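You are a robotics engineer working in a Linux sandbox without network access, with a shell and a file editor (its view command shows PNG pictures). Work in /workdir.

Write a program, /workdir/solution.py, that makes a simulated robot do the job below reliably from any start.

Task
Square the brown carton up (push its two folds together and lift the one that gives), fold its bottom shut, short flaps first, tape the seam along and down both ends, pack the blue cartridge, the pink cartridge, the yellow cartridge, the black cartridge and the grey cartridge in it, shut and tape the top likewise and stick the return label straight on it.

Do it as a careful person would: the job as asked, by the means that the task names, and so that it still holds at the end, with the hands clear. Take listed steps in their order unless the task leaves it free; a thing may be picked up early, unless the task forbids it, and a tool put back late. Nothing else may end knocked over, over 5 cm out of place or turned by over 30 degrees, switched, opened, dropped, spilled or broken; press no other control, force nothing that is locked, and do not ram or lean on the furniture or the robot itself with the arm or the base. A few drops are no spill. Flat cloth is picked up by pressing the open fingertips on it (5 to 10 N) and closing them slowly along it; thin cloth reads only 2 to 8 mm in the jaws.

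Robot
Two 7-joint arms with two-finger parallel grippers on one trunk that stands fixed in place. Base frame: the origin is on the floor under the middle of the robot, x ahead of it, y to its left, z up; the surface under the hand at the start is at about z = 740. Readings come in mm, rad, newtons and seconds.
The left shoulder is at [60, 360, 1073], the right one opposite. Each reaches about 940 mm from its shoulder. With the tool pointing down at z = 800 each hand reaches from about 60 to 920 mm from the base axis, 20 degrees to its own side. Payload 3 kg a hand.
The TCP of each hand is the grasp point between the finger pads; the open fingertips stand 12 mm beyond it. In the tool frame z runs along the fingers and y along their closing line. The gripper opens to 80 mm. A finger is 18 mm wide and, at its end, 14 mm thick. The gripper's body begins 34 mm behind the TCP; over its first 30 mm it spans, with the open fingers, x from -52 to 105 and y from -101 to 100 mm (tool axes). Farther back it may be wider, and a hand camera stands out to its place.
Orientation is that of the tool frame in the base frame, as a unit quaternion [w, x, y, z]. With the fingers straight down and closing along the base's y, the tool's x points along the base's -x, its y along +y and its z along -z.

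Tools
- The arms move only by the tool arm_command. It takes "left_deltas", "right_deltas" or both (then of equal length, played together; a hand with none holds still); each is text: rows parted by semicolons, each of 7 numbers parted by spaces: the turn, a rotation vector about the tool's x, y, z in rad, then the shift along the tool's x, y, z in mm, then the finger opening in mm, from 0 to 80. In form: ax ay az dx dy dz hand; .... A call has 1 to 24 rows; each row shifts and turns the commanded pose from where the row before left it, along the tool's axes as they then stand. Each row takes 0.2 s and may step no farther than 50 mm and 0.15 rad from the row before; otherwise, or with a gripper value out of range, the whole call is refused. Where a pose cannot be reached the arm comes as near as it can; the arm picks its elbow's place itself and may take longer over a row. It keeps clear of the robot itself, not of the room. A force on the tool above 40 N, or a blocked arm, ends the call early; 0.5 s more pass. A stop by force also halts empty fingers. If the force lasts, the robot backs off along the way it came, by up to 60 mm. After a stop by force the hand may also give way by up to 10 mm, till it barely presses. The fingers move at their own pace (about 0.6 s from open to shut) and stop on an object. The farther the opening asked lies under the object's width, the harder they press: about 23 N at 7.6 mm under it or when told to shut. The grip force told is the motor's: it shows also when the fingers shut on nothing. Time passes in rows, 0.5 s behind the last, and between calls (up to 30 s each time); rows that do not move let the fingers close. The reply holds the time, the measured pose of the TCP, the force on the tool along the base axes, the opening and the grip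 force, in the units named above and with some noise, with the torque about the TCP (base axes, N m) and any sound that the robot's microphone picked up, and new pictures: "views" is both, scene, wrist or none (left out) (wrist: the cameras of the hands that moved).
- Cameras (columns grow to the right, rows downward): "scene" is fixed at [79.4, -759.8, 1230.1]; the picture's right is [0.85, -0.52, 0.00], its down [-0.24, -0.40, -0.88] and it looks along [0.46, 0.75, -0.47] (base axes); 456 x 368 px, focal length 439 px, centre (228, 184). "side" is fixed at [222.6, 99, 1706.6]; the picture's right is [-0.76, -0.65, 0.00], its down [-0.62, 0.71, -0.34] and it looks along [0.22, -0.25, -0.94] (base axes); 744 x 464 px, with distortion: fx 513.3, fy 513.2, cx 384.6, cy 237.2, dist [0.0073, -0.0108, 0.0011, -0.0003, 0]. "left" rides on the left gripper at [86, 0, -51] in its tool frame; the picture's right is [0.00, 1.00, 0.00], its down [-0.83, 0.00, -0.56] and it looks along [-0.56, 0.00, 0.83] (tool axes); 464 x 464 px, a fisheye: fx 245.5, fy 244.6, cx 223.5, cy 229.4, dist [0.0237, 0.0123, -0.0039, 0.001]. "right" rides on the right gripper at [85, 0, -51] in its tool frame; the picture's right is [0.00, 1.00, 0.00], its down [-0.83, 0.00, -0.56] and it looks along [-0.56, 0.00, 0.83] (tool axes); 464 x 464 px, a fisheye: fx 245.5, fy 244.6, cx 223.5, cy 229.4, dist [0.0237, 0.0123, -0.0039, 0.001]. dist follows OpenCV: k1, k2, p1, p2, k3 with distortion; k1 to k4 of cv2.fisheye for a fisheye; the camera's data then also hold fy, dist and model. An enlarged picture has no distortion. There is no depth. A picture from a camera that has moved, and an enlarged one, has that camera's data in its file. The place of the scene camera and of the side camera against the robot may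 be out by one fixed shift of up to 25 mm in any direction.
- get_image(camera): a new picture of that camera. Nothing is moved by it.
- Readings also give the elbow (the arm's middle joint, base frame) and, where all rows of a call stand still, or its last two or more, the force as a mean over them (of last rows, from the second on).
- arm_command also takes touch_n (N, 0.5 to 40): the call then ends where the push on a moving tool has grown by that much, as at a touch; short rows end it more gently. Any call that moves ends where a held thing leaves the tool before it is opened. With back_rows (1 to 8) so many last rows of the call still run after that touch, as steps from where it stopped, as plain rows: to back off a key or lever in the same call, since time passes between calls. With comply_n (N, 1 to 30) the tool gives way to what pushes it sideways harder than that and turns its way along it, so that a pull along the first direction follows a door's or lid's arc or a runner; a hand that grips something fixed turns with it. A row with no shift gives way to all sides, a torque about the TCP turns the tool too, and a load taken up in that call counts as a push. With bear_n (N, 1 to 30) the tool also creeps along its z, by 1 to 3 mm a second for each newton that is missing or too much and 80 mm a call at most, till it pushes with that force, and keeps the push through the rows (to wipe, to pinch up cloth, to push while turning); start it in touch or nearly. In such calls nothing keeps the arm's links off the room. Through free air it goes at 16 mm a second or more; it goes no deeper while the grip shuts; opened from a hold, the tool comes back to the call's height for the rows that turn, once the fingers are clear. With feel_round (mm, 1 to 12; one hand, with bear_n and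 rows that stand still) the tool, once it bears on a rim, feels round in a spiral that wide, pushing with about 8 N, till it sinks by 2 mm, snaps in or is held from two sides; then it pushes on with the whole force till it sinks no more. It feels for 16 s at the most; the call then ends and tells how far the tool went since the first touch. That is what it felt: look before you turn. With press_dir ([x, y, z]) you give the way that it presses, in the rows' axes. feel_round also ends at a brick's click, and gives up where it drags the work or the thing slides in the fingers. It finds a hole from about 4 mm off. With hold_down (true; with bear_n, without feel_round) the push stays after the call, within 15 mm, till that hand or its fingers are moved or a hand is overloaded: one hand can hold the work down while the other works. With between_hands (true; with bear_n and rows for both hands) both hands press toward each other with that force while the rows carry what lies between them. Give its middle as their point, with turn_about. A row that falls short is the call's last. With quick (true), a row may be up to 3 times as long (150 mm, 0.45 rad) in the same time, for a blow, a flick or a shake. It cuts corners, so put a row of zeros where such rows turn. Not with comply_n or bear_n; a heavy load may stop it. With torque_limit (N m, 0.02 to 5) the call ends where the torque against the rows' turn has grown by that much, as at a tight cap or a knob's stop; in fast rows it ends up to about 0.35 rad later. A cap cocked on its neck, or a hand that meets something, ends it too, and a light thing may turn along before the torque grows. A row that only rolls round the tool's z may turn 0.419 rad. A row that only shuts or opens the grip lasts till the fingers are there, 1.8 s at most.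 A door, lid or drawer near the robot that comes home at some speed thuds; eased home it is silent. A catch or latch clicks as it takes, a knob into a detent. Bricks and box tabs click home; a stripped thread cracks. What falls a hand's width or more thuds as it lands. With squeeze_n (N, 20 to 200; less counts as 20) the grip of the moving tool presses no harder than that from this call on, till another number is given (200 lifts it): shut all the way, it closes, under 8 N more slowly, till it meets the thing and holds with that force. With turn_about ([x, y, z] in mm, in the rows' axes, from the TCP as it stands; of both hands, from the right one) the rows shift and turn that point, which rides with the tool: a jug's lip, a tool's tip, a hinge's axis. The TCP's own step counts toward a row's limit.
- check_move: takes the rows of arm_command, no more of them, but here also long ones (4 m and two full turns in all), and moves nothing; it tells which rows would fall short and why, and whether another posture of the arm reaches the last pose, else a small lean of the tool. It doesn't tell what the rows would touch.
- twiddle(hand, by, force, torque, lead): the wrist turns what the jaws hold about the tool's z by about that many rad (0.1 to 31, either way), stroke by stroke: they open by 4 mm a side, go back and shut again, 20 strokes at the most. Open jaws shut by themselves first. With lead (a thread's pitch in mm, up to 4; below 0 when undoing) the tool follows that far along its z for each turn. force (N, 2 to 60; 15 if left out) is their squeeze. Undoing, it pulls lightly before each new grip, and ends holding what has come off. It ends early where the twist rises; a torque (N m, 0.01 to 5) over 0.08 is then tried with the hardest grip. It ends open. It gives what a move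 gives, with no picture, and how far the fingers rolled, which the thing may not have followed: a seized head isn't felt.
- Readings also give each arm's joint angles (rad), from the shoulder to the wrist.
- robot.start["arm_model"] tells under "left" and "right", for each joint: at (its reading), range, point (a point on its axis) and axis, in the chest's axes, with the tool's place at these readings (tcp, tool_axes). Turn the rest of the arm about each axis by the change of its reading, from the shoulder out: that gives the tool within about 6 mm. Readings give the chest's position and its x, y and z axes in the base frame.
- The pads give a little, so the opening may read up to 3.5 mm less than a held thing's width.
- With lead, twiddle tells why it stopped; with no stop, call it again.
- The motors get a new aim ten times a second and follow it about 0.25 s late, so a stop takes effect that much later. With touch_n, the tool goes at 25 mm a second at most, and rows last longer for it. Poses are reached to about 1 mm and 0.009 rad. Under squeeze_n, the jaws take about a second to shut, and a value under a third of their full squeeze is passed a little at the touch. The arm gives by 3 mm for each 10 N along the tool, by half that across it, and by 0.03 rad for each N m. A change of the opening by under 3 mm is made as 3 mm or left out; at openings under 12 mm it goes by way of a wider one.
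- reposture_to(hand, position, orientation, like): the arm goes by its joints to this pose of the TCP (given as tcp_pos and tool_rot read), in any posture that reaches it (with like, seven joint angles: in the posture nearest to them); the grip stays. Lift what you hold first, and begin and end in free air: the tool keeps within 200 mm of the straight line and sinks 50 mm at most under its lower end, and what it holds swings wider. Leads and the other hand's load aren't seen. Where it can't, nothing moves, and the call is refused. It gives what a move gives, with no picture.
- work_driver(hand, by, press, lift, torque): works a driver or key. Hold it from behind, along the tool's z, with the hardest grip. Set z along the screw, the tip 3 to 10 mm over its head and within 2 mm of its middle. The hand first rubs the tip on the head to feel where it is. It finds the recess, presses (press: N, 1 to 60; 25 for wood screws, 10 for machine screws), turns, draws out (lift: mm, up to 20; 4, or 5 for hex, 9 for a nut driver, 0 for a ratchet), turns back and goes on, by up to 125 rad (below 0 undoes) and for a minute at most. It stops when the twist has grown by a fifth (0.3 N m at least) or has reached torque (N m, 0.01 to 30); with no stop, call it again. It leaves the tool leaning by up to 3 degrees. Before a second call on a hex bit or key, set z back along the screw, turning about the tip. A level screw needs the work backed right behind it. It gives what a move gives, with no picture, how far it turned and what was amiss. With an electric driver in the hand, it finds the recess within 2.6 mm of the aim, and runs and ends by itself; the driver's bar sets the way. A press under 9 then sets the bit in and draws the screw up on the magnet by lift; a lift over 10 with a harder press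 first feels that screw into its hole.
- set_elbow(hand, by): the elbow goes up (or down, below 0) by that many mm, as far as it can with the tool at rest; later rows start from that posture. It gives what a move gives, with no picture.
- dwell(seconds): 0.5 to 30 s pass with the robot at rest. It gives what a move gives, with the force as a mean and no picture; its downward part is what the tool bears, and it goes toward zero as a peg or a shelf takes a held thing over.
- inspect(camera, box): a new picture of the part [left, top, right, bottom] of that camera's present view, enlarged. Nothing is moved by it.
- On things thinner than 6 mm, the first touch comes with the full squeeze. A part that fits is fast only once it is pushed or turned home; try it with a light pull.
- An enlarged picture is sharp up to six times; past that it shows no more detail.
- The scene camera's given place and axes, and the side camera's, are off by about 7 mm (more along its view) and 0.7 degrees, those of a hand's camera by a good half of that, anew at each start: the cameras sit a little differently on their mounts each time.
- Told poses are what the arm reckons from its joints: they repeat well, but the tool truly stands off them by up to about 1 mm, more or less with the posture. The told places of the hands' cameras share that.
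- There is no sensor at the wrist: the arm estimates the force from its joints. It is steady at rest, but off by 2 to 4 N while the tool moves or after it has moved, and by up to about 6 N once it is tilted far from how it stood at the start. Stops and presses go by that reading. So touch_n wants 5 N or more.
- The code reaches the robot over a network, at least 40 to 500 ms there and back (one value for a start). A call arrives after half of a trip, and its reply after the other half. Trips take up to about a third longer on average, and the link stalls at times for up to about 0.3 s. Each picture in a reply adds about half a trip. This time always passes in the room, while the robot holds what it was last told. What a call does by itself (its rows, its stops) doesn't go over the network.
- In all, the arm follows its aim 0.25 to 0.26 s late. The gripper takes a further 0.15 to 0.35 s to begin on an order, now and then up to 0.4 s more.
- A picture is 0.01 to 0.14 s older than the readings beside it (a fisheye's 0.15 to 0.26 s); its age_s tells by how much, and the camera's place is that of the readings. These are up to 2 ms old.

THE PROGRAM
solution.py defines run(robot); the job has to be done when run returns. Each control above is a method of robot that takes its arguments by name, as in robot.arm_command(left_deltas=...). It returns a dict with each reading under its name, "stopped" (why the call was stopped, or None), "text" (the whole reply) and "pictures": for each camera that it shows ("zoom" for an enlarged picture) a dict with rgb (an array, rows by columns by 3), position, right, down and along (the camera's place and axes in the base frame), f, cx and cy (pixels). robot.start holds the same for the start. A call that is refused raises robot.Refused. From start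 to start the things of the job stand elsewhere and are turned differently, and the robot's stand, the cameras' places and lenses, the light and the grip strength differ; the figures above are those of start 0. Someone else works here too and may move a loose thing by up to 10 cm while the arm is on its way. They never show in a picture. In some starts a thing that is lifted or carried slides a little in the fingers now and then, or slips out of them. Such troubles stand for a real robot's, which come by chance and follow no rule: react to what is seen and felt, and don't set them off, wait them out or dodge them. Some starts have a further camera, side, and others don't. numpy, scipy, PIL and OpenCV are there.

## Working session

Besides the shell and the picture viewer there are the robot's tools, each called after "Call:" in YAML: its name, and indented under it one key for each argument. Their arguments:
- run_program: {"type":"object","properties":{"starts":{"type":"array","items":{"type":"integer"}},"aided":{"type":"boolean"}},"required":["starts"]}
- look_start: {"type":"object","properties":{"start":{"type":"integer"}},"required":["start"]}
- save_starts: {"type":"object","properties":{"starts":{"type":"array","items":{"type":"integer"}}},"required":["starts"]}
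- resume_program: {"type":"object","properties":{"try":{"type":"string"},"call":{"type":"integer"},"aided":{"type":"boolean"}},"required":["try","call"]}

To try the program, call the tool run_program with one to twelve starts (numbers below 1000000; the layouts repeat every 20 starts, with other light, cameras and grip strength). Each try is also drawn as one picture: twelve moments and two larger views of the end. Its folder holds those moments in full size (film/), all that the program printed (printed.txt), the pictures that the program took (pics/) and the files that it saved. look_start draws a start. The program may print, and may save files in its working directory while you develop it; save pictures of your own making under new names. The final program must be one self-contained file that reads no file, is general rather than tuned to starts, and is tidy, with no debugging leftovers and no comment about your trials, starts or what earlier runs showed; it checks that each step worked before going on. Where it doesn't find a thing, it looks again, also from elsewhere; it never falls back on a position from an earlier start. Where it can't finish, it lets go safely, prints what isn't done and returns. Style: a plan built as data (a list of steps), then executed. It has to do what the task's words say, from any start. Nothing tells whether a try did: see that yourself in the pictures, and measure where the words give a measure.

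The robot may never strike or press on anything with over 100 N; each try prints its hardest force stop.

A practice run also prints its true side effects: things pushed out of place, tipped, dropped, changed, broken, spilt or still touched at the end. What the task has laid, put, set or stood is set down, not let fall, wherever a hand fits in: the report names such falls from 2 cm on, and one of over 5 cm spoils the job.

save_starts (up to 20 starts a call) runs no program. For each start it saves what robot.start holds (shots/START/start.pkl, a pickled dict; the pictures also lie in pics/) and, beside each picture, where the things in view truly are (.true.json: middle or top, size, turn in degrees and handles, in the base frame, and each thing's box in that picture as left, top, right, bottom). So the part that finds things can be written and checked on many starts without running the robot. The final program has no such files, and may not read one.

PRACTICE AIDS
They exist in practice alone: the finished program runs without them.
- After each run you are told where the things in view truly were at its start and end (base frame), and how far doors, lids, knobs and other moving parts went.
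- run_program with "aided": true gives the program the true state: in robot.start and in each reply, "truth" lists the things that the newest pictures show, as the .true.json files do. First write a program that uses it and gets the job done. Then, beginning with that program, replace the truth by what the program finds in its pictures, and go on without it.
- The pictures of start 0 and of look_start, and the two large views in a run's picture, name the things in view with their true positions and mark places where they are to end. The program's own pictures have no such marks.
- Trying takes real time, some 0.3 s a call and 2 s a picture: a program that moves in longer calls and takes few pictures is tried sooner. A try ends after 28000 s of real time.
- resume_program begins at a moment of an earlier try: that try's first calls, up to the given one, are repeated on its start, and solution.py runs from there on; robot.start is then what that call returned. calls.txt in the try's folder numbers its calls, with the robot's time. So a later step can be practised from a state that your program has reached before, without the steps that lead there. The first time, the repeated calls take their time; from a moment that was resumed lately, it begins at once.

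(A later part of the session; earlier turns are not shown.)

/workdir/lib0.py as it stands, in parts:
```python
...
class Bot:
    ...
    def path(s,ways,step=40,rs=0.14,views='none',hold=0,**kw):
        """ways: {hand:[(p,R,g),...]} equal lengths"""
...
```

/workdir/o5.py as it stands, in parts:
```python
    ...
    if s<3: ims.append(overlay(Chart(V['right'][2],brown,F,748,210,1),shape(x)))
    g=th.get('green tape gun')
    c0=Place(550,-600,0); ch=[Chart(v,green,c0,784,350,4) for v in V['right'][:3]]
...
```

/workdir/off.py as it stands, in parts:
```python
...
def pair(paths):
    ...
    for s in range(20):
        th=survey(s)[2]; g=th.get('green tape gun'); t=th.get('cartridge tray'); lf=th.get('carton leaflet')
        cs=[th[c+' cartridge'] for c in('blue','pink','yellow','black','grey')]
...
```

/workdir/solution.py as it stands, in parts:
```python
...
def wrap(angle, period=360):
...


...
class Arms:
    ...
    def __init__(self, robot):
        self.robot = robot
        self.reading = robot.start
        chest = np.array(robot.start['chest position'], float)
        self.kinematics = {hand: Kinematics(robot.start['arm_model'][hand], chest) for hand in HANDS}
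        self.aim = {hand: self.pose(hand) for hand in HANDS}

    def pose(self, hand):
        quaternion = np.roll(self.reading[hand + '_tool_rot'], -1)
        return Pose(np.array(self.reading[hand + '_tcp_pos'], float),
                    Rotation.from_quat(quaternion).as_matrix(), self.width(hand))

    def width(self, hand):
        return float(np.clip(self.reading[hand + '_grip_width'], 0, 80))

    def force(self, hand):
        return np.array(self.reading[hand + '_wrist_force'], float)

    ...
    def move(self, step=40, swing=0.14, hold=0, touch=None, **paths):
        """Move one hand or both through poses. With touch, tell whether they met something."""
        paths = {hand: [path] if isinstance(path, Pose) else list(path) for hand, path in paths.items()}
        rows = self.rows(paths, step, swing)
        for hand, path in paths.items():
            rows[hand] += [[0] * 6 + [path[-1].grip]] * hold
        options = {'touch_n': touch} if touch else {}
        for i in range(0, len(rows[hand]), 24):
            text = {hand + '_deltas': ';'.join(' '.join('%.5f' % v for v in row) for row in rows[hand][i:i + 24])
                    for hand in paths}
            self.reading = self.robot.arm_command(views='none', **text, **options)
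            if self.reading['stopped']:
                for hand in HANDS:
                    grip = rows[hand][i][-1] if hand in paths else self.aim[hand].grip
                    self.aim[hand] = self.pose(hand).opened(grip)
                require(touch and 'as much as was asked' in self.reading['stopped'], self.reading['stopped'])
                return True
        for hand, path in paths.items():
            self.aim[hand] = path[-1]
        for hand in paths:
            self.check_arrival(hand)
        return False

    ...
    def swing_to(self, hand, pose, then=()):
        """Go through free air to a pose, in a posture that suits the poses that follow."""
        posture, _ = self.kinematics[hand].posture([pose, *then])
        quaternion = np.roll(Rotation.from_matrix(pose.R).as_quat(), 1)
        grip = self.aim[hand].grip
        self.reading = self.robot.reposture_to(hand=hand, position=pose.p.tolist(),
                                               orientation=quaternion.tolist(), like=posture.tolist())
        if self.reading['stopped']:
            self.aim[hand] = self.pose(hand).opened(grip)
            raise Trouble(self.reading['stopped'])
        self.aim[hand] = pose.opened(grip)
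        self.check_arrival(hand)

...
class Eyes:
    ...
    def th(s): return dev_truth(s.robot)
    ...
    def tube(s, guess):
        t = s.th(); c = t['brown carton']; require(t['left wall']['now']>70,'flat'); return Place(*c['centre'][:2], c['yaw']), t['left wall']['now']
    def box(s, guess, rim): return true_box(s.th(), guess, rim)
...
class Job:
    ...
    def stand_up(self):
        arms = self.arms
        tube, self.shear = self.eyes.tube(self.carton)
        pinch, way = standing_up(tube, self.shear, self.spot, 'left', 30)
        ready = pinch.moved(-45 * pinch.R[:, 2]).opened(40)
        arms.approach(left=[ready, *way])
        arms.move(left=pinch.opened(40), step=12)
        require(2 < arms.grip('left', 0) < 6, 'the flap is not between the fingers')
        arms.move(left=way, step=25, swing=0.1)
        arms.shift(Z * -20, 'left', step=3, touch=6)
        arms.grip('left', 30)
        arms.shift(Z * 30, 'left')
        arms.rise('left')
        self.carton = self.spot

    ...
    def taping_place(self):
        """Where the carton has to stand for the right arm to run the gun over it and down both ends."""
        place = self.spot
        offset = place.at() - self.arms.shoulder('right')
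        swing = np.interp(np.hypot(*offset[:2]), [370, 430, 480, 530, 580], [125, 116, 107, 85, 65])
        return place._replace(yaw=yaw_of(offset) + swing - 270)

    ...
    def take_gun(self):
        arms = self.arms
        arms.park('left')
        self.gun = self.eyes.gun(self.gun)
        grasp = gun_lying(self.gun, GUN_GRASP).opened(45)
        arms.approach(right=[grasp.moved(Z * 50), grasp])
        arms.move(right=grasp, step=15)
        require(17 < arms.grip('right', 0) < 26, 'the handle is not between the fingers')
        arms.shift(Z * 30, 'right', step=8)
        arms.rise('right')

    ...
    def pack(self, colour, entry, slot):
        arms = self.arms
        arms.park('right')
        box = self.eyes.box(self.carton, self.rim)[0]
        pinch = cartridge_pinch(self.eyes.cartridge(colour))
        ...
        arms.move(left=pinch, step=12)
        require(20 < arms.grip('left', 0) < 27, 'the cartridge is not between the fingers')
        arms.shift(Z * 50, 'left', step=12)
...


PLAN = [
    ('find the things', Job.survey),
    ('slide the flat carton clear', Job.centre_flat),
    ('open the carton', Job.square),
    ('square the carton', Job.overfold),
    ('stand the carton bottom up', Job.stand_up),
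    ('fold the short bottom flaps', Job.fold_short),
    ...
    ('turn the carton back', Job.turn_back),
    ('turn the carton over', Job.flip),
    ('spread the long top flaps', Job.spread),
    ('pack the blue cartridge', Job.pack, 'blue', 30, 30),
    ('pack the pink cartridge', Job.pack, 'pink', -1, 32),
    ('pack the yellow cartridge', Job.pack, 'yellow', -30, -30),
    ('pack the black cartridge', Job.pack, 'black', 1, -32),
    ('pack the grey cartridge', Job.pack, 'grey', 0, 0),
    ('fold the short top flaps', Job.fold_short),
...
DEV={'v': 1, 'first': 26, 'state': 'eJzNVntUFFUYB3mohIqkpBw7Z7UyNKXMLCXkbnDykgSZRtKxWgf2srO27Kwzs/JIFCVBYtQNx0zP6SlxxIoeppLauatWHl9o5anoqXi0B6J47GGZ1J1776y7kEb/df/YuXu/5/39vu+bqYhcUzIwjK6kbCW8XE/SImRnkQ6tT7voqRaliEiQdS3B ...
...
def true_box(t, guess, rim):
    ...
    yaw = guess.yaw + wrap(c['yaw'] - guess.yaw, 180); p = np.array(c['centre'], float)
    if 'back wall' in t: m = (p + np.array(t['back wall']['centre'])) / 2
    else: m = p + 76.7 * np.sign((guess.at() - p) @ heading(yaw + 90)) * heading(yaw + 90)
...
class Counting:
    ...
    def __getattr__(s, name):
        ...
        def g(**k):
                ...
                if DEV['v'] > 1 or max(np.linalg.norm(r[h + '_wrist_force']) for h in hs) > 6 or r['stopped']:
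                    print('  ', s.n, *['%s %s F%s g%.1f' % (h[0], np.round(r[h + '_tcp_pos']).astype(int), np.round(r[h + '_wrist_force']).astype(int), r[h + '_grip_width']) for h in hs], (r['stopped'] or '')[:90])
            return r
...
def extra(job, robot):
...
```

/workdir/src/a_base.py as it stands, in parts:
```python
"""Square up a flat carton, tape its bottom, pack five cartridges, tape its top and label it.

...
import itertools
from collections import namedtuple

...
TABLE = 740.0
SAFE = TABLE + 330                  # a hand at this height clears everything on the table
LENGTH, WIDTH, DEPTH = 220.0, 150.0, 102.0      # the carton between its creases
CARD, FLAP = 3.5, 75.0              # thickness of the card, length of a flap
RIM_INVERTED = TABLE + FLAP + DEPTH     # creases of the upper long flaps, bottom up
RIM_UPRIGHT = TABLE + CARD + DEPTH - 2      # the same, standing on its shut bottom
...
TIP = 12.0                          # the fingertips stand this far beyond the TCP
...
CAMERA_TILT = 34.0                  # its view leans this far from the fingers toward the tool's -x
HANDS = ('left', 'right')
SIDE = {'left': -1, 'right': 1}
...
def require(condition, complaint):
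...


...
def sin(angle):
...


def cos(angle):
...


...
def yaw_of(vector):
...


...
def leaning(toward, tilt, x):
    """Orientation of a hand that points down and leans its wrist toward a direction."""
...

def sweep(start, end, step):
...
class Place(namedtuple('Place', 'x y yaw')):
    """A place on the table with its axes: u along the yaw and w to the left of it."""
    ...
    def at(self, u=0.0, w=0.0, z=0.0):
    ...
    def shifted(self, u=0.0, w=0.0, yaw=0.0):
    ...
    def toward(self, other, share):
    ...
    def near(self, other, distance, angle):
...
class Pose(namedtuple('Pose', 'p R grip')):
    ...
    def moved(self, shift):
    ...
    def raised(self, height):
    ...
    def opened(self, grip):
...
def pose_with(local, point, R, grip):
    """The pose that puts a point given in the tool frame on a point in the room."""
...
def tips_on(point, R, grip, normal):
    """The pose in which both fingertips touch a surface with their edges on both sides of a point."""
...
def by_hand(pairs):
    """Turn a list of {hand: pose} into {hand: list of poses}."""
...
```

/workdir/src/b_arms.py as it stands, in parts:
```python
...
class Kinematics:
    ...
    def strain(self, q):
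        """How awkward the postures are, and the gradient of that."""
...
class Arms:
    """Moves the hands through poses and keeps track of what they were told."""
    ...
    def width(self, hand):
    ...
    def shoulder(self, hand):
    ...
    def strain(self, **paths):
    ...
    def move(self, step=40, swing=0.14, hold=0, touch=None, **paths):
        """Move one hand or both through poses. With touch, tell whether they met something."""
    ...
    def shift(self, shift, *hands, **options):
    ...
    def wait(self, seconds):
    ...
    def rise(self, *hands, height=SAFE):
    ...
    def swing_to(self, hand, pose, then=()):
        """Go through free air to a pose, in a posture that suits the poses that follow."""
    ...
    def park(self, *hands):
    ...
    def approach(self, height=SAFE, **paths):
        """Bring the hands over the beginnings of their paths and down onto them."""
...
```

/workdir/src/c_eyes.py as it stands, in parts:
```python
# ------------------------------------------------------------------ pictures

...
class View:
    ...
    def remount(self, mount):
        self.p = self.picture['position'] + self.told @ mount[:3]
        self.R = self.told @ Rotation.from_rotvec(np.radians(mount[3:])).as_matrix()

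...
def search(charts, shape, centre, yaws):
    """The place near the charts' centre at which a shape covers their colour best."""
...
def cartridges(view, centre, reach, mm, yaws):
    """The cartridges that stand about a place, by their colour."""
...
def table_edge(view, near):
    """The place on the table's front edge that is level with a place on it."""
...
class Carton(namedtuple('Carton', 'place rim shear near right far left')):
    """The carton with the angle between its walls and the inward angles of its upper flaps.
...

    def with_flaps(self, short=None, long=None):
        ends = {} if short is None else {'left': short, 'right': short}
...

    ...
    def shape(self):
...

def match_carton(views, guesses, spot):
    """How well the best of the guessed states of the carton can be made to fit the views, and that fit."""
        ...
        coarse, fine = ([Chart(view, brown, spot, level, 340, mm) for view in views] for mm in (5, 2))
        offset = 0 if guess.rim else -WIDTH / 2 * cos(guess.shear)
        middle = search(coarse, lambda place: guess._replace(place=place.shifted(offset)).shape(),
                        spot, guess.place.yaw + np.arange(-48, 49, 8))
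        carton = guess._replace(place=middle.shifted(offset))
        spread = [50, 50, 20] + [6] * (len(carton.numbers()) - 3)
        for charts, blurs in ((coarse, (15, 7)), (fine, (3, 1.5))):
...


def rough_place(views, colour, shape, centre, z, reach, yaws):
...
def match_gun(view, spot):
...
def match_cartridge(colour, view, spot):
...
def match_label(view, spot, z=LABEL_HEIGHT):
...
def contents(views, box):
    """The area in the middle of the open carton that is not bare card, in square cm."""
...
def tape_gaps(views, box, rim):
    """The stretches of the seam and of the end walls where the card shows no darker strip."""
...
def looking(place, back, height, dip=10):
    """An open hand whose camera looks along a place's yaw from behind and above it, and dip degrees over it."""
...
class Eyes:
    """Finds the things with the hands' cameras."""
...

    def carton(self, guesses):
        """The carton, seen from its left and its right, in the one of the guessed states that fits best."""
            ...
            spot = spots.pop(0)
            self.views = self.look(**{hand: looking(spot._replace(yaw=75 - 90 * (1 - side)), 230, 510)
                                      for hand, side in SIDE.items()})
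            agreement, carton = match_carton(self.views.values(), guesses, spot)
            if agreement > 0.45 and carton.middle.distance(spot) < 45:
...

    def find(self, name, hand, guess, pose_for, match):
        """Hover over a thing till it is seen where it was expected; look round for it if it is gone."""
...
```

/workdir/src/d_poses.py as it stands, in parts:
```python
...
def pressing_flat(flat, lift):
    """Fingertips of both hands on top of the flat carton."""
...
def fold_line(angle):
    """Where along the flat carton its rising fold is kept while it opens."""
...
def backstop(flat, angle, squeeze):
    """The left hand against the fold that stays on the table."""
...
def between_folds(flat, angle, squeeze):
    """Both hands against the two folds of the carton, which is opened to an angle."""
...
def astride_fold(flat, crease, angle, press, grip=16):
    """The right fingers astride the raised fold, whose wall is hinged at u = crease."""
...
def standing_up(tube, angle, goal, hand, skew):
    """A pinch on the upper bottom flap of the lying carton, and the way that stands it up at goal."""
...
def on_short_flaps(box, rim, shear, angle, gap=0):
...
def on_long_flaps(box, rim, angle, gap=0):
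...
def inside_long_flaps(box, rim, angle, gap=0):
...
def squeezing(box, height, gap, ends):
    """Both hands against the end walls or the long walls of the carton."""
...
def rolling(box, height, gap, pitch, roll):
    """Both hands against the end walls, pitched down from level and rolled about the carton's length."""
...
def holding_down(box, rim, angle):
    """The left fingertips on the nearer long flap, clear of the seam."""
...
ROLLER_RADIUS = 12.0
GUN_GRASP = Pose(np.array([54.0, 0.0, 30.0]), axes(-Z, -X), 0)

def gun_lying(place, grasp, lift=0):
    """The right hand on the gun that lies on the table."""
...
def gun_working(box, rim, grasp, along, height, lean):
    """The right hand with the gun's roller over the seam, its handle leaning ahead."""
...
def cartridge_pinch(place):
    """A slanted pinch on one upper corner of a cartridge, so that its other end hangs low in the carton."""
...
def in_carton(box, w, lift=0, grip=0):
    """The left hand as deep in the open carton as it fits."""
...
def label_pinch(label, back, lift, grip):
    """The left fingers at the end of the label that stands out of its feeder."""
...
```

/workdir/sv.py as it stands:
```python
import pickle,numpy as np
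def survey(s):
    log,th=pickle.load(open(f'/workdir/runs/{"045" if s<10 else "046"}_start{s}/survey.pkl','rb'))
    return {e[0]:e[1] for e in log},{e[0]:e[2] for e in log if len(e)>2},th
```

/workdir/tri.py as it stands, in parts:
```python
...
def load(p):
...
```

```bash
cd /workdir && cp src/e_job.py old/e_job_ctx6.py && cat >> src/d_poses.py <<'EOF'
def laying(spot, back, lift, grip=0):
    """The left fingertips with the label's end, behind and above the spot that its middle is to lie on."""
    return pose_with(TIP * Z, spot.at(-back, 0, RIM_UPRIGHT + CARD + lift), leaning(-spot.u, 45, -spot.w), grip)


def dabbing(spot, u, lift, grip=30):
    """The right fingertips on the label."""
    return tips_on(spot.at(u, 0, RIM_UPRIGHT + CARD + lift), leaning(spot.u, 25, spot.u), grip, Z)


EOF
cat > src/e_job.py <<'EOF'
# ------------------------------------------------------------------ the job

class Job:
    """The steps of the job. Each looks before it acts and checks afterwards; each may be tried again."""

    def __init__(self, robot):
        self.arms = Arms(robot)
        self.eyes = Eyes(robot, self.arms)
        self.carton = None          # as it was seen last
        self.seen = None            # the arms' reading at that time
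        self.hopes = []             # what it may have become since
        self.put_back = None        # how to get rid of what a hand holds
        self.grasp = GUN_GRASP
        self.filled = 0.0

    def look(self):
        if self.seen is not self.arms.reading:
            self.carton = self.eyes.carton([*self.hopes, self.carton])
            self.seen, self.hopes = self.arms.reading, []
        return self.carton

    def let_go(self):
        """Set down what is held and take both hands up and away."""
        arms = self.arms
        put_back, self.put_back = self.put_back, None
        if put_back:
            put_back()
        for hand in HANDS:
            if arms.aim[hand].grip < 12:
                arms.grip(hand, arms.width(hand) + 14)
        arms.rise(*HANDS)
        arms.park(*HANDS)

    def find_gun(self, guess):
        return self.eyes.find('tape gun', 'right', guess, lambda gun: [
            gun_lying(gun, GUN_GRASP, lift).opened(80) for lift in (0, 170)][::-1][:1], match_gun)

    def find_cartridge(self, colour, guess):
        return self.eyes.find(colour + ' cartridge', 'left', guess,
                              lambda place: [cartridge_pinch(place).moved(Z * 110).opened(80)],
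                              lambda view, spot: match_cartridge(colour, view, spot))

    def survey(self):
        views = self.eyes.survey()
        flat = Carton(Place(550, -250, -90), None, 1, 0, 0, 0, 0)
        middle = rough_place(views['right'][1::2], brown, lambda place: flat.centred(place).shape(),
                             flat.place, TABLE + 8, 420, range(-180, 0, 6))
        self.carton = flat.centred(middle)
        self.feeder = rough_place(views['left'], navy, feeder_shape, Place(550, 200, 0), TABLE + 50, 320,
                                  range(-45, 45, 6))
        self.cartridges = cartridges(views['left'][-1], Place(550, 50, 0), 320, 2, range(-180, 0, 6))
        row = [self.cartridges[colour] for colour in COLOURS if colour in self.cartridges]
        require(len(row) > 1, 'the cartridges are not to be seen')
        self.tray = Place(*np.median(row, 0))
        beside = Place(middle.x, middle.y - 330, 0)
        self.gun = match_gun(views['right'][-1], beside) or self.find_gun(beside)
        self.left_limit = min(place.y for place in row) - 58
        self.right_limit = max(self.gun.at(u, w)[1] + radius for u, w, radius in GUN_OUTLINE)
        edge = table_edge(views['right'][-1], middle)
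        self.spot = Place(max(edge.x + 135, 435), self.left_limit - 224, -105)

    def centre_flat(self):
        arms, flat = self.arms, self.look().middle
        goal = Place(self.spot.x, (self.left_limit + self.right_limit) / 2, -90)
        self.hopes = [self.carton.centred(goal)]
        way = [pressing_flat(flat.toward(goal, share), -2.5) for share in np.linspace(0, 1, 6)]
        arms.approach(**by_hand([pressing_flat(flat, 15), *way]))
        arms.move(**way[0], step=4, hold=2)
        arms.move(**by_hand(way[1:]), step=15, swing=0.05)
        arms.move(**pressing_flat(goal, 60))
        require(self.look().middle.near(goal, 12, 6), 'the flat carton did not slide along')

    def square(self):
        arms, flat = self.arms, self.look().place.shifted(WIDTH / 2)
        if self.carton.shear > 15:
            return
        self.hopes = [self.carton._replace(shear=30).centred(flat)]
        squeezes = {2: 23, 7: 23, 12: 20, 20: 14, 30: 10, 40: 7, 50: 6, 60: 5, 70: 5, 80: 5}
        opening = [between_folds(flat, angle, squeeze) for angle, squeeze in squeezes.items()]
        arms.approach(**by_hand([between_folds(flat, 2, -20), *opening]))
        arms.move(**opening[0], step=3, hold=2)
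        arms.move(**opening[1], step=2, hold=1)
        arms.move(**by_hand(opening[2:]), step=6, hold=2)
        arms.move(**by_hand([between_folds(flat, angle, 0) for angle in (70, 60, 50, 40, 32, 25)]), step=10)
        arms.move(**between_folds(flat, 25, -16))
        require(self.look().shear > 15, 'the fold did not give')

    def overfold(self):
        """Fold the walls well past square, since the card springs back."""
        arms, tube = self.arms, self.look()
        if tube.shear > 72:
            return

        def crease(angle):
            return fold_line(angle) - WIDTH * cos(angle)

        flat = tube.place.shifted(LENGTH / 2 - crease(tube.shear))
        self.hopes = [tube._replace(place=flat.shifted(crease(85) + 10 - LENGTH / 2), shear=82)]
        rising = [{'left': backstop(flat, angle, 0), 'right': astride_fold(flat, crease(angle), angle, 0)}
                  for angle in sweep(tube.shear - 4, 85, 8)]
        presses = {92: 7.5, 100: 7, 110: 6, 120: 4, 128: 2, 135: 0}
        over = [astride_fold(flat, crease(85), angle, press) for angle, press in presses.items()]
        presses = {120: 1, 110: 3, 100: 4, 90: 4, 84: 1}
        back = [astride_fold(flat, crease(85) + 10, angle, press) for angle, press in presses.items()]
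        start = {'left': backstop(flat, tube.shear - 4, -10),
                 'right': astride_fold(flat, crease(tube.shear - 4), tube.shear - 4, 0, 45)}
        arms.approach(left=[start['left'].moved(Z * 40), rising[-1]['left']], right=[start['right'].moved(Z * 50), *over])
        arms.move(**start, step=10)
        arms.move(**by_hand(rising[:1] * 3))
        arms.move(**by_hand(rising), step=5, hold=1)
        arms.move(right=astride_fold(flat, crease(85), 85, 7.5), step=3, hold=1)
        arms.shift(flat.u * -12, 'left', step=4)
        arms.shift(flat.u * -110 + Z * 200, 'left')
        arms.move(right=over, step=5)
        arms.wait(4)
        arms.move(right=back, step=6, hold=2)
        arms.shift(Z * 15 + flat.u * 8, 'right', step=3)
        require(self.look().shear > 72, 'the walls sprang back')

    def stand_up(self):
        arms, tube = self.arms, self.look()
        if tube.rim:
            return
        self.hopes = [tube._replace(place=self.spot, rim=RIM_INVERTED)]
        pinch, way = standing_up(tube.place, tube.shear, self.spot, 'left', 30)
        ready = pinch.moved(-45 * pinch.R[:, 2]).opened(40)

        def set_down():
            arms.shift(Z * -40, 'left', step=3, touch=6)
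            arms.grip('left', 30)
            arms.shift(-30 * arms.aim['left'].R[:, 2], 'left')

        arms.park('right')
        arms.approach(left=[ready, *way])
        self.put_back = set_down
        arms.move(left=pinch.opened(40), step=12)
        require(1.5 < arms.grip('left', 0) < 6, 'the flap is not between the fingers')
        arms.move(left=way, step=25, swing=0.1)
        self.put_back = None
        set_down()
        require(self.look().rim, 'the carton does not stand')

    def fold_short(self):
        arms = self.arms
        box, rim, shear = self.look()[:3]
        self.hopes = [self.carton.with_flaps(short=88)]
        way = [on_short_flaps(box, rim, np.interp(angle, [30, 90], [shear, 90]), angle) for angle in sweep(0, 156, 8)]
        arms.approach(**by_hand([on_short_flaps(box, rim, shear, 0, gap=20), *way]))
        arms.move(**by_hand(way), step=8)
        arms.wait(6)
        arms.move(**by_hand(way[:7:-1]), step=12)
        carton = self.look()
        require(min(carton.left, carton.right) > 65, 'a short flap stands up again')

    def fold_long(self):
        arms, carton = self.arms, self.look()
        box, rim, start = carton.place, carton.rim, min(carton.near, carton.far)
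        self.hopes = [carton.with_flaps(long=38)]
        way = [on_long_flaps(box, rim, angle) for angle in sweep(start, 99, 8)]
        arms.approach(**by_hand([on_long_flaps(box, rim, start, gap=15), *way]))
        arms.move(**by_hand(way), step=7)
        arms.wait(10)
        arms.move(**by_hand([on_long_flaps(box, rim, angle) for angle in sweep(90, 15, 10)]), step=12)
        carton = self.look()
        require(min(carton.near, carton.far) > 22, 'a long flap stands up again')

    def taping_place(self):
        """Where the carton has to stand for the right arm to run the gun over it and down both ends."""
        place = self.spot._replace(y=np.clip(-330, self.right_limit + 140, self.left_limit - 140))
        offset = place.at() - self.arms.shoulder('right')
        swing = np.interp(np.hypot(*offset[:2]), [370, 430, 480, 530, 580], [125, 116, 107, 85, 65])
        return place._replace(yaw=yaw_of(offset) + swing - 270)

    def slide_to(self, goal):
        arms, box = self.arms, self.look().place
        if box.near(goal, 10, 4):
            return
        self.hopes = [self.carton._replace(place=goal)]
        height = self.carton.rim - 26
        places = [box.toward(goal, share) for share in np.linspace(0, 1, 9)]
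        ways = {ends: [squeezing(place, height, -2.5, ends) for place in places] for ends in (True, False)}
        ends = min(ways, key=lambda ends: arms.strain(**by_hand(ways[ends][::4])))
        arms.approach(**by_hand([squeezing(box, height, 18, ends), *ways[ends]]))
        arms.move(**ways[ends][0], step=5, hold=2)
        arms.move(**by_hand(ways[ends]), step=20, swing=0.1, hold=2)
        arms.move(**squeezing(goal, height, 20, ends), step=6)
        require(self.look().place.near(goal, 20, 6), 'the carton did not slide along')

    def turn_for_taping(self):
        self.slide_to(self.taping_place())

    def turn_back(self):
        self.slide_to(self.spot)

    def take_gun(self):
        arms = self.arms
        arms.park('left')
        self.gun = self.find_gun(self.gun)
        grasp = gun_lying(self.gun, GUN_GRASP).opened(45)
        arms.move(right=grasp.moved(Z * 50))
        arms.move(right=grasp, step=15)
        require(17 < arms.grip('right', 0) < 26, 'the handle is not between the fingers')
        self.put_back = self.lay_gun_down
        arms.shift(Z * 30, 'right', step=8)
        arms.rise('right')
        require(17 < arms.width('right') < 26, 'the gun has slipped')

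    def tape(self):
        """Shut the long flaps and tape them together, then run the tape up one end, along and down the other."""
        arms, carton = self.arms, self.carton
        box, rim, start = carton.place, carton.rim, min(carton.near, carton.far, 82)
        self.hopes = [carton.with_flaps(short=90, long=90)]

        def gun(along, height, lean, aside=0):
            return gun_working(box.shifted(w=aside), rim, self.grasp, along, height, lean)

        wall = LENGTH / 2 + CARD + ROLLER_RADIUS
        shutting = [gun(-104, 10 + FLAP * cos(angle), 5, WIDTH / 2 - FLAP * sin(angle)) for angle in sweep(start, 90, 8)]
        first = [gun(-wall - 15, 60, -30), gun(-wall - 12, -35, -30), gun(-wall + 7, -35, -30), gun(-wall + 7, -13, -30),
                 gun(-wall - 5, -4, -30), gun(-wall - 5, 25, -20), gun(-104, 25, 5), gun(-104, 10, 5)]
        last = [gun(106, 22, 5), gun(wall + 6, 22, 65), gun(wall + 6, -6, 65), gun(wall - 4, -12, 65), gun(wall - 4, -38, 65)]
        holding = [holding_down(box, rim, angle) for angle in sweep(start, 90, 8)]

        def along_and_down():
            arms.move(right=gun(106, 10, 5), step=8, hold=2)
            arms.move(right=last[:3], step=10)
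            arms.move(right=last[3], step=3, hold=2)
            arms.move(right=last[4], step=3, hold=2)
            arms.move(right=[gun(wall + 4, -50, 65), gun(wall + 4, -50, 35)], step=4, swing=0.08, hold=2)
            arms.move(right=[gun(wall + 40, -50, 35), gun(wall + 40, 60, 10), gun(60, 100, 0)], step=15)

        arms.approach(left=[holding[0].moved(Z * 15), *holding])
        arms.move(left=holding + [holding[-1].moved(Z * -9)], step=4, hold=2)
        arms.swing_to('right', gun(0, 130, 0), first + last)
        arms.move(right=[shutting[0].moved(Z * 20)], step=20)
        arms.move(right=shutting, step=5, hold=2)
        along_and_down()
        arms.move(right=first[:2], step=20)
        arms.move(right=first[2], step=3, hold=2)
        arms.move(right=first[3], step=3, hold=2)
        arms.move(right=first[4:], step=5, hold=2)
        along_and_down()
        arms.shift(Z * 30, 'left', step=10)

    def lay_gun_down(self):
        arms, home = self.arms, gun_lying(self.gun, self.grasp)
        if arms.width('right') < 10:
            return
        arms.shift(Z * 20, 'left', step=10)
        arms.rise('right')
        arms.swing_to('right', home.raised(SAFE), [home])
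        arms.park('left')
        arms.move(right=home.moved(Z * 15), step=25)
        arms.move(right=home.moved(Z * -6), step=3, touch=6)
        arms.grip('right', 45)
        arms.shift(Z * 50, 'right', step=15)

    def return_gun(self):
        self.lay_gun_down()
        self.put_back = None
        require(self.find_gun(self.gun).near(self.gun, 30, 15), 'the gun does not lie in its place')

    def check_tape(self):
        arms, carton = self.arms, self.look()
        require(min(carton.near, carton.far) > 70, 'the tape does not hold the flaps')
        views = self.eyes.look(**{hand: looking(carton.place.shifted(yaw=90 + 90 * side), 300, carton.rim - TABLE + 190)
                                  for hand, side in SIDE.items()})
        self.seen = arms.reading
        self.gaps = tape_gaps(views, carton.place, carton.rim)

    def flip(self):
        arms, box, goal = self.arms, self.look().place, self.spot
        if self.carton.rim == RIM_UPRIGHT:
            return
        self.hopes = [Carton(goal, RIM_UPRIGHT, 90, 0, 0, 0, 0)]
        low, high, down = RIM_INVERTED + CARD - 62, TABLE + 195, TABLE + 62
        options = []
        for roll in (180, -180):
            way = [rolling(box, np.interp(pitch, [0, 45], [high, low + 25]), -3, pitch, 0) for pitch in (45, 30, 15, 0)]
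            way += [rolling(box.toward(goal, share), high, -3, 0, roll * share) for share in np.linspace(0, 1, 13)[1:]]
            way += [rolling(goal, np.interp(pitch, [-25, 0], [down + 25, high]), -3, pitch, roll) for pitch in (-12, -25)]
            options.append((arms.strain(**by_hand(way[::2])), roll, way))
        _, roll, way = min(options, key=lambda option: option[0])
        arms.approach(**by_hand([rolling(box, low, 18, 45, 0), *way]))
        arms.move(**rolling(box, low, -3, 45, 0), step=5, hold=2)
        arms.move(**by_hand(way), step=20, swing=0.12, hold=2)
        arms.move(**rolling(goal, down, -3, -25, roll), step=4, hold=2)
        arms.move(**by_hand([rolling(goal, down + rise, gap, -25, roll) for rise, gap in ((0, 5), (25, 25))]), step=6)
        arms.rise(*HANDS)
        require(self.look().rim == RIM_UPRIGHT, 'the carton does not stand on its bottom')

    def spread(self):
        arms, carton = self.arms, self.look()
        box, rim, start = carton.place, carton.rim, max(carton.near, carton.far)
        self.hopes = [carton.with_flaps(long=-82)]
        way = [inside_long_flaps(box, rim, angle) for angle in sweep(start, -140, 8)]
        arms.approach(**by_hand([inside_long_flaps(box, rim, start, gap=18), *way]))
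        arms.move(**by_hand(way), step=8)
        arms.wait(6)
        arms.move(**by_hand([inside_long_flaps(box, rim, angle) for angle in sweep(-132, -60, 8)]), step=12)
        carton = self.look()
        require(max(carton.near, carton.far) < -70, 'a long flap stands up again')
        self.filled = contents(self.eyes.views.values(), carton.place)

    def pack(self, colour, entry, slot):
        arms, box = self.arms, self.look().place
        arms.park('right')
        self.cartridges[colour] = self.find_cartridge(colour, self.cartridges.get(colour, self.tray))
        pinch = cartridge_pinch(self.cartridges[colour])

        def put_back():
            if arms.width('left') > 10:
                arms.approach(left=[pinch.moved(Z * 30).opened(0)])
                arms.move(left=pinch.opened(0), step=4, touch=6)

        arms.move(left=pinch.moved(Z * 40))
        arms.move(left=pinch, step=12)
        require(20 < arms.grip('left', 0) < 27, 'the cartridge is not between the fingers')
        self.put_back = put_back
        arms.shift(Z * 50, 'left', step=12)
        arms.approach(left=[in_carton(box, entry, 50), in_carton(box, slot)])
        arms.move(left=in_carton(box, entry, 2), step=8)
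        arms.move(left=[in_carton(box, slot, 2), in_carton(box, slot)], step=5, hold=1)
        require(arms.width('left') > 20, 'the cartridge has slipped')
        self.put_back = None
        arms.grip('left', 33)
        arms.move(left=in_carton(box, slot / 2, 60, 33), step=15)
        box = self.look().place
        before, self.filled = self.filled, contents(self.eyes.views.values(), box)

    def stick_label(self):
        arms, spot = self.arms, self.look().place.shifted(w=-44)
        arms.park('right')
        label = self.eyes.find('label', 'left', self.feeder.shifted(-33), lambda place: [looking(place, 125, 275)],
                               match_label)
        pinch = [label_pinch(label, *way) for way in ((19, 22, 40), (0, 0, 40), (-2, 3, 25), (-3, 7, 12), (-3, 13, 0))]
        arms.approach(left=pinch)
        arms.move(left=pinch[1], step=8, hold=1)
        arms.move(left=pinch[2:], hold=5)
        arms.move(left=[label_pinch(label, -10, 42, 0), label_pinch(label, -30, 107, 0)], step=5, hold=2)
        arc = [laying(spot, np.sqrt(92 ** 2 - lift ** 2) - 50, lift) for lift in (72, 62, 50, 40, 30, 20, 12)]
        arms.approach(left=[laying(spot, 20, 95), *arc])
        arms.move(left=arc, step=5, hold=2)
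        arms.approach(TABLE + 260, right=[dabbing(spot, 30, 20), dabbing(spot, -48, 0)])
        arms.move(right=dabbing(spot, 30, -4), step=4, hold=2)
        arms.move(left=laying(spot, 42, 14, 8), step=2, hold=5)
        arms.move(left=[laying(spot, 60, 14, 8), laying(spot, 80, 40, 8)], step=3, hold=2)
        arms.move(left=laying(spot, 160, 200, 8))
        arms.shift(Z * 12, 'right')
        for grip, rows in ((10, (36, 14, -8, -30, -50)), (40, (-50, -30, -8, 14, 36))):
            arms.move(right=[dabbing(spot, u, lift, grip) for u in rows for lift in (8, -4, -4, -4, 8)], step=8)
        arms.park('left')
        view = self.eyes.look(right=looking(spot.shifted(yaw=105), 30, 330))['right']
        label = match_label(view, spot, RIM_UPRIGHT + CARD)
        require(label and label.near(spot, 25, 8), 'the label does not lie straight on the carton')

    def finish(self):
        self.arms.park(*HANDS)


Step = namedtuple('Step', 'name action arguments back', defaults=((), 0))   # back: steps to redo if it fails


def shutting(part):
    return [Step('fold the short %s flaps' % part, Job.fold_short),
            Step('fold the long %s flaps' % part, Job.fold_long, back=1),
            Step('turn the carton to tape its %s' % part, Job.turn_for_taping),
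            Step('take the tape gun for the %s' % part, Job.take_gun, back=1),
            Step('tape the %s' % part, Job.tape, back=2),
            Step('put the tape gun back after the %s' % part, Job.return_gun),
            Step('turn the carton back after taping its %s' % part, Job.turn_back),
            Step('check the tape on the %s' % part, Job.check_tape, back=5)]


PLAN = [
    Step('find the things', Job.survey),
    Step('slide the flat carton clear', Job.centre_flat),
    Step('push the folds together and open the carton', Job.square),
    Step('square the carton', Job.overfold, back=1),
    Step('stand the carton bottom up', Job.stand_up, back=2),
    *shutting('bottom'),
    Step('turn the carton over', Job.flip),
    Step('spread the long top flaps', Job.spread),
    Step('pack the blue cartridge', Job.pack, ('blue', 30, 30)),
    Step('pack the pink cartridge', Job.pack, ('pink', -1, 32)),
    Step('pack the yellow cartridge', Job.pack, ('yellow', -30, -30)),
    Step('pack the black cartridge', Job.pack, ('black', 1, -32)),
    Step('pack the grey cartridge', Job.pack, ('grey', 0, 0)),
    *shutting('top'),
    Step('stick the label on', Job.stick_label),
    Step('take the hands clear', Job.finish),
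]
EOF
cat > src/f_run.py <<'EOF'


def carry_out(job, plan, index=0):
    """Go through the plan; after trouble let go and take it up again. Returns the steps that are not done."""
    failures = Counter()
    while index < len(plan):
        step = plan[index]
        try:
            step.action(job, *step.arguments)
            index += 1
        except (Trouble, job.arms.robot.Refused) as trouble:
            print('Could not %s: %s' % (step.name, trouble))
            failures[index] += 1
            for _ in range(3):
                try:
                    job.let_go()
                    break
                except (Trouble, job.arms.robot.Refused) as trouble:
                    print('While letting go: %s' % trouble)
            if failures[index] == ATTEMPTS:
                break
            index -= step.back
    return plan[index:]


def run(robot):
    left = carry_out(Job(robot), PLAN)
    print('Not done: ' + '; '.join(step.name for step in left) if left else 'The carton is packed, taped and labelled.')
EOF
python3 - <<'EOF'
s=open('/workdir/src/a_base.py').read()
s=s.replace("from collections import namedtuple","from collections import Counter, namedtuple").replace("HANDS = (","COLOURS = ('blue', 'pink', 'yellow', 'black', 'grey')\nATTEMPTS = 4                        # at any one step\nHANDS = (")
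open('/workdir/src/a_base.py','w').write(s)
s=open('/workdir/src/c_eyes.py').read()
s=s.replace('''    def with_flaps(''','''    def centred(self, middle):
        return self._replace(place=middle if self.rim else middle.shifted(-WIDTH / 2 * cos(self.shear)))

    def with_flaps(''')
s=s.replace('''        offset = 0 if guess.rim else -WIDTH / 2 * cos(guess.shear)
        middle = search(coarse, lambda place: guess._replace(place=place.shifted(offset)).shape(),
                        spot, guess.place.yaw + np.arange(-48, 49, 8))
        carton = guess._replace(place=middle.shifted(offset))
''','''        carton = guess.centred(search(coarse, lambda middle: guess.centred(middle).shape(),
                                      spot, guess.place.yaw + np.arange(-48, 49, 8)))
''')
open('/workdir/src/c_eyes.py','w').write(s)
s=open('/workdir/src/d_poses.py').read()
s=s.replace("GUN_GRASP =","GUN_OUTLINE = (120, 25, 52), (-61, 0, 10), (223, -32, 12)      # circles round its roll, its butt and its roller\nGUN_GRASP =")
open('/workdir/src/d_poses.py','w').write(s)
s=open('/workdir/src/e_job.py').read()
s=s.replace('''guess, lambda gun: [
            gun_lying(gun, GUN_GRASP, lift).opened(80) for lift in (0, 170)][::-1][:1], match_gun)''','''guess,
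                              lambda gun: [gun_lying(gun, GUN_GRASP, 170).opened(80)], match_gun)''')
open('/workdir/src/e_job.py','w').write(s)
EOF
cat runs/071_start0/calls.txt | head -5; python3 - <<'EOF'
import json,glob
d=json.load(open(glob.glob('/workdir/shots/0/pics/*scene.true.json')[0])) if glob.glob('/workdir/shots/0/pics/*scene.true.json') else None
print(str(d)[:1500])
EOF
```

```text
1 0.2 s get_image
2 0.6 s get_image
3 0.9 s get_image
4 1.3 s get_image
5 1.6 s get_image
{'time_s': 0.0, 'things': [{'name': 'brown carton', 'centre': [444.0, -182.0, 742.0], 'size': [220.0, 101.0, 4.0], 'yaw': -102.0, 'tilt': 0, 'foot_top_z': [740.0, 743.0]}, {'name': 'blue cartridge', 'centre': [345.0, 84.0, 764.0], 'size': [88.0, 24.0, 40.0], 'yaw': -92.0, 'tilt': 0, 'foot_top_z': [744.0, 784.0], 'box': [129, 176, 153, 209]}, {'name': 'brown carton inside', 'top': [400.0, -173.0, 818.0], 'size': [208.0, 138.0], 'yaw': -102.0}, {'name': 'pink cartridge', 'centre': [400.0, 80.0, 764.0], 'size': [88.0, 24.0, 40.0], 'yaw': -97.0, 'tilt': 0, 'foot_top_z': [744.0, 784.0], 'box': [154, 171, 175, 203]}, {'name': 'yellow cartridge', 'centre': [456.0, 77.0, 764.0], 'size': [88.0, 24.0, 40.0], 'yaw': -93.0, 'tilt': 0, 'foot_top_z': [744.0, 784.0], 'box': [175, 166, 199, 197]}, {'name': 'black cartridge', 'centre': [512.0, 73.0, 764.0], 'size': [88.0, 24.0, 40.0], 'yaw': -91.0, 'tilt': 0, 'foot_top_z': [744.0, 784.0], 'box': [196, 162, 221, 191]}, {'name': 'grey cartridge', 'centre': [568.0, 69.0, 764.0], 'size': [88.0, 24.0, 40.0], 'yaw': -96.0, 'tilt': 0, 'foot_top_z': [744.0, 784.0], 'box': [217, 157, 240, 186]}, {'name': 'return label', 'centre': [496.0, 255.0, 815.0], 'size': [64.0, 100.0, 0.0], 'yaw': -115.0, 'tilt': 0, 'foot_top_z': [814.0, 816.0], 'box': [150, 129, 188, 140]},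 {'name': 'label feeder', 'centre': [526.0, 241.0, 777.0], 'size': [120.0, 118.0, 75.0], 'yaw': -115.0, 'tilt': 0, 'foot_top_z': [740.0, 815.0], 'box': [159, 126, 206, 170]}, {'name': 'brown 
```

```bash
cd /workdir && python3 - <<'EOF'
s=open('/workdir/src/e_job.py').read()
s=s.replace("astride_fold(flat, crease(angle), angle, 0)}\n                  for angle in sweep(tube.shear - 4, 85, 8)]","astride_fold(flat, crease(angle), angle, 0)}\n                  for angle in sweep(low, 85, 8)]").replace("tube.shear - 4","low").replace("        flat = tube.place.shifted(LENGTH / 2 - crease(tube.shear))\n","        flat, low = tube.place.shifted(LENGTH / 2 - crease(tube.shear)), tube.shear - 5\n")
open('/workdir/src/e_job.py','w').write(s)
EOF
cp src/z_dev.py old/z_dev_ctx6.py; cat > src/z_dev.py <<'EOF'


# ---- dev harness
import pickle, base64, traceback, zlib
np.set_printoptions(precision=1, suppress=True, linewidth=200)
LOG = []
class Counting:
    def __init__(s, robot, n): s._r, s.n = robot, n; s.start = dict(robot.start); s.Refused = robot.Refused; s.th = {}; s.peak = {}; s.t = 0
    def __getattr__(s, name):
        f = getattr(s._r, name)
        def g(**k):
            s.n += 1
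            try: r = f(**k)
            except s.Refused as e:
                print('   refused', s.n, name, k.get('hand'), str(e)[:70]); raise
            for p in r.get('pictures', {}).values(): p['n'] = s.n
            s.th.update({t['name'].replace('brown carton ', ''): dict(t, n=s.n) for t in r.get('truth', [])})
            s.t = r.get('time_s', s.t)
            if name in ('arm_command', 'reposture_to'):
                hs = [h for h in HANDS if h + '_deltas' in k or k.get('hand') == h]
                big = max(np.linalg.norm(r[h + '_wrist_force']) for h in hs)
                if DEV.get('v', 0) > 1 or DEV.get('v') and big > 4 or r['stopped'] and 'as much as' not in r['stopped']:
                    print('  ', s.n, *['%s %s F%s g%.1f' % (h[0], np.round(r[h + '_tcp_pos']).astype(int), np.round(r[h + '_wrist_force']).astype(int), r[h + '_grip_width']) for h in hs], (r['stopped'] or '')[:110])
            return r
        return g
    def fresh(s, k=2): return {n: t for n, t in s.th.items() if t['n'] > s.n - k}
def plain(o):
    if isinstance(o, tuple) and hasattr(o, '_fields'): return ('__nt', type(o).__name__, [plain(x) for x in o])
    if isinstance(o, dict): return {k: plain(v) for k, v in o.items()}
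    if isinstance(o, (list, tuple)): return type(o)(plain(x) for x in o)
    return o
def rich(o):
    if isinstance(o, tuple) and len(o) == 3 and isinstance(o[0], str) and o[0] == '__nt': return globals()[o[1]](*[rich(x) for x in o[2]])
    if isinstance(o, dict): return {k: rich(v) for k, v in o.items()}
    if isinstance(o, (list, tuple)): return type(o)(rich(x) for x in o)
    return o
def snapshot(job, robot):
    keep = lambda o: {k: v for k, v in vars(o).items() if k not in ('arms', 'eyes', 'robot', 'views', 'seen', 'put_back')}
    return zlib.compress(pickle.dumps(plain((robot.n, keep(job), keep(job.eyes), job.arms.aim, {k: v for k, v in job.arms.reading.items() if k not in ('pictures', 'text', 'truth', 'arm_model')}, robot.start['arm_model'], job.seen is job.arms.reading))))
def carton_error(c, t):
    if 'brown carton' not in t: return ''
    f = t['brown carton']; P = Place(*f['centre'][:2], c.place.yaw + wrap(f['yaw'] - c.place.yaw, 180))
    now = lambda n: '%.0f' % t[n]['now'] if n in t and 'now' in t[n] else '?'
    if c.rim:
        if 'back wall' not in t: return 'no back wall'
        P = Place(*(np.array(f['centre']) + t['back wall']['centre'])[:2] / 2, P.yaw); k = 'bottom' if c.rim > 880 else 'top'
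        flaps = ' '.join(now('%s %s flap' % (n, k)) for n in ('front', 'back', 'left', 'right'))
    else: flaps = ''
    d = c.place.at() - P.at()
    return 'err %.1f %.1f %.1f | wall %s %s' % (d @ P.u, d @ P.w, c.place.yaw - P.yaw, now('left wall'), flaps)
def spy(robot, job):
    G = globals()
    def wrapped(name, report):
        f = G[name]
        def g(*a):
            r = f(*a); t = robot.fresh(); views = [x for x in a if isinstance(x, View)] or [v for x in a if hasattr(x, '__iter__') and not isinstance(x, str) for v in (x.values() if isinstance(x, dict) else x) if isinstance(v, View)]
            LOG.append(plain((name, [(v.picture['n'], v.opening) for v in views], [x for x in a if isinstance(x, (str, float, Place, list))], r, t)))
            print('   ', robot.n, report(r, t, *a)); return r
        G[name] = g
    def off(p, t, name, f):
        if not p: return 'NOT FOUND' + (' (%s)' % t[name]['centre'] if name in t else '')
        if name not in t: return '(%.0f %.0f %.0f)' % p
        T = f(Place(*t[name]['centre'][:2], t[name]['yaw'])); d = p.at() - T.at()
        return '(%.0f %.0f %.0f) err %.1f %.1f %.1f' % (*p, d @ T.u, d @ T.w, wrap(p.yaw - T.yaw, 180))
    wrapped('match_carton', lambda r, t, *a: 'carton %.2f (%.0f %.0f %.0f) s%.0f ' % (r[0], *r[1].place, r[1].shear) + ('L%.0f %.0f S%.0f %.0f ' % (r[1].near, r[1].far, r[1].left, r[1].right) if r[1].rim else '') + carton_error(r[1], t))
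    wrapped('match_gun', lambda r, t, *a: 'gun ' + off(r, t, 'green tape gun', lambda p: p.shifted(-84.7, -17)))
    wrapped('match_cartridge', lambda r, t, c, *a: c + ' ' + off(r, t, c + ' cartridge', lambda p: p.shifted(-2)))
    wrapped('match_label', lambda r, t, *a: 'label ' + off(r, t, 'return label', lambda p: p.shifted(yaw=90)))
    wrapped('contents', lambda r, t, *a: 'contents %.0f' % r)
    wrapped('tape_gaps', lambda r, t, *a: 'tape ' + ' '.join('%.0f' % (v * 100) for v in r.values()))
def run(robot):
    robot = Counting(robot, 0); first = DEV.get('first', 0)
    if DEV.get('state'):
        robot.n, js, es, aim, reading, model, seen = rich(pickle.loads(zlib.decompress(base64.b64decode(DEV['state']))))
        robot.start.update(reading); robot.start['arm_model'] = model; robot.start.setdefault('chest position', [0, 0, 1073.])
    job = Job(robot); spy(robot, job)
    if DEV.get('state'):
        vars(job).update(js); vars(job.eyes).update(es); job.arms.aim = aim; job.seen = job.arms.reading if seen else None
    class Stop(BaseException): pass
    def logged(i, step):
        def action(job, *a):
            import os
            k = 0
            while os.path.exists('state_%d%s.bin' % (i, 'abcdefghijklmnopqrstuvwxyz'[k - 1] if k else '')): k += 1
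            open('state_%d%s.bin' % (i, 'abcdefghijklmnopqrstuvwxyz'[k - 1] if k else ''), 'wb').write(snapshot(job, robot))
            pickle.dump((LOG, job.eyes.mounts, job.eyes.whites), open('log.pkl', 'wb'))
            if i > DEV.get('last', 99): raise Stop
            print('#%d %s @%d t%d' % (i, step.action.__name__, robot.n, robot.t))
            try: step.action(job, *a)
            except (Trouble, robot.Refused) as e:
                print('FAILED', robot.n, [(f.name, f.lineno) for f in traceback.extract_tb(e.__traceback__)][1:3]); DEV['fails'] = DEV.get('fails', []) + [(i, str(e)[:50])]
                if len(DEV['fails']) > DEV.get('f', 4): print(e); raise Stop
                raise
        return step._replace(action=action)
    try: left = carry_out(job, [logged(i, s) for i, s in enumerate(PLAN)], first); print('LEFT', len(left))
    except Stop: pass
    except Exception: print(traceback.format_exc()[-900:])
    pickle.dump((LOG, job.eyes.mounts, job.eyes.whites), open('log.pkl', 'wb'))
    if 'extra' in globals(): extra(job, robot)
    if DEV.get('quiet', 1): print(' ' * 2000 + '\nEND t%d' % robot.t, DEV.get('fails', ''))

def look_at(robot, cam, p, zoom=5):
    c = robot.start.get('pictures', {}).get(cam) or DEV.setdefault(cam + 'pic', None) or robot.get_image(camera=cam)['pictures'][cam]
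    DEV[cam + 'pic'] = c
    d = np.array(p) - c['position']; z = d @ c['along']; u = c['cx'] + c['f'] * (d @ c['right']) / z; v = c['cy'] + c['f'] * (d @ c['down']) / z
    H, W = c['rgb'].shape[:2]; w, h = W / zoom / 2, H / zoom / 2
    u, v = np.clip(u, w + 1, W - w - 1), np.clip(v, h + 1, H - h - 1)
    return robot.inspect(camera=cam, box=[int(u - w), int(v - h), int(u + w), int(v + h)])
EOF
cat > build.py <<'EOF'
#!/usr/bin/env python3
"""build.py [from=RUN:STEP] [last=N] [v=1] [f=maxfails] [quiet=0] [x=extra.py] | final"""
import sys,glob,base64,pickle,zlib
a=dict((x.split('=')+['1'])[:2] for x in sys.argv[1:])
rd=lambda n:open('/workdir/src/'+n+'.py').read()
s=''.join(rd(n).rstrip('\n')+'\n\n\n' for n in['a_base','b_arms','c_eyes','d_poses','e_job'])+rd('f_run').lstrip('\n')
if 'final' not in a:
    dev={k:int(a[k]) for k in('last','v','f','quiet') if k in a}
    if 'from' in a:
        r,st=a['from'].split(':'); d=sorted(glob.glob('/workdir/runs/'+r+'*'))[0]; b=open(f'{d}/state_{st}.bin','rb').read()
        dev.update(first=int(st.rstrip('abcdefgh')),state=base64.b64encode(b).decode()); print('resume',d.split('/')[-1],pickle.loads(zlib.decompress(b))[0])
    s+='\nDEV=%r\n'%dev+rd('z_dev')+(open(a['x']).read() if 'x' in a else '')
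open('/workdir/solution.py','w').write(s); compile(s,'s','exec')
EOF
cat > o10.py <<'EOF'
from off import *
exec(open('/workdir/src/c_eyes.py').read())
from sv import survey
for x,y in ((435,-150),(435,-350),(580,-150),(580,-350),(670,-390),(428,-148)):
    spot=Place(x,y,0)
    print(x,y,pair({hand: [looking(spot._replace(yaw=75 - 90 * (1 - side)), 230, 510)] for hand, side in SIDE.items()}))
for yaw, back, height in ((50, 280, 450), (0, 280, 500), (-50, 280, 450), (0, 20, 480)):
    print(pair(dict(left=[looking(Place(600, 100, yaw), back, height, 0)],right=[looking(Place(600, -300, yaw), back, height, 0)])))
EOF
python3 o10.py; ./build.py last=6 quiet=0
```

```text
435 -150 ([0.0, 0.0], 184, 236)
435 -350 ([0.0, 0.0], 183, 242)
580 -150 ([0.0, 0.0], 184, 352)
580 -350 ([19.1, 0.0], 222, 355)
670 -390 ([45.6, 0.0], 257, 432)
428 -148 ([0.0, 0.0], 184, 231)
([0.1, 0.0], 238, 279)
([0.0, 0.0], 193, 227)
([0.0, 0.0], 238, 290)
([0.0, 0.0], 193, 424)
```

```bash
cd /workdir && python3 - <<'EOF'
s=open('/workdir/src/c_eyes.py').read()
s=s.replace('''            self.views = self.look(**{hand: looking(spot._replace(yaw=75 - 90 * (1 - side)), 230, 510)
                                      for hand, side in SIDE.items()})
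''','''            self.views = self.look(**{hand: self.from_side(hand, spot) for hand in HANDS})
''')
s=s.replace('''    def carton(self, guesses):''','''    def from_side(self, hand, spot):
        """A look across a spot from the hand's own side, or from nearer to the robot where that is out of reach."""
        for swing in (0, 15, 30, 45, 60):
            pose = looking(spot._replace(yaw=SIDE[hand] * (90 - swing) - 15), 230, 510 - swing)
            if self.arms.strain(**{hand: [pose]}) < 0.5:
                break
        return pose

    def carton(self, guesses):''')
open('/workdir/src/c_eyes.py','w').write(s)
EOF
./build.py last=6 quiet=0
```

```text
(no output)
```

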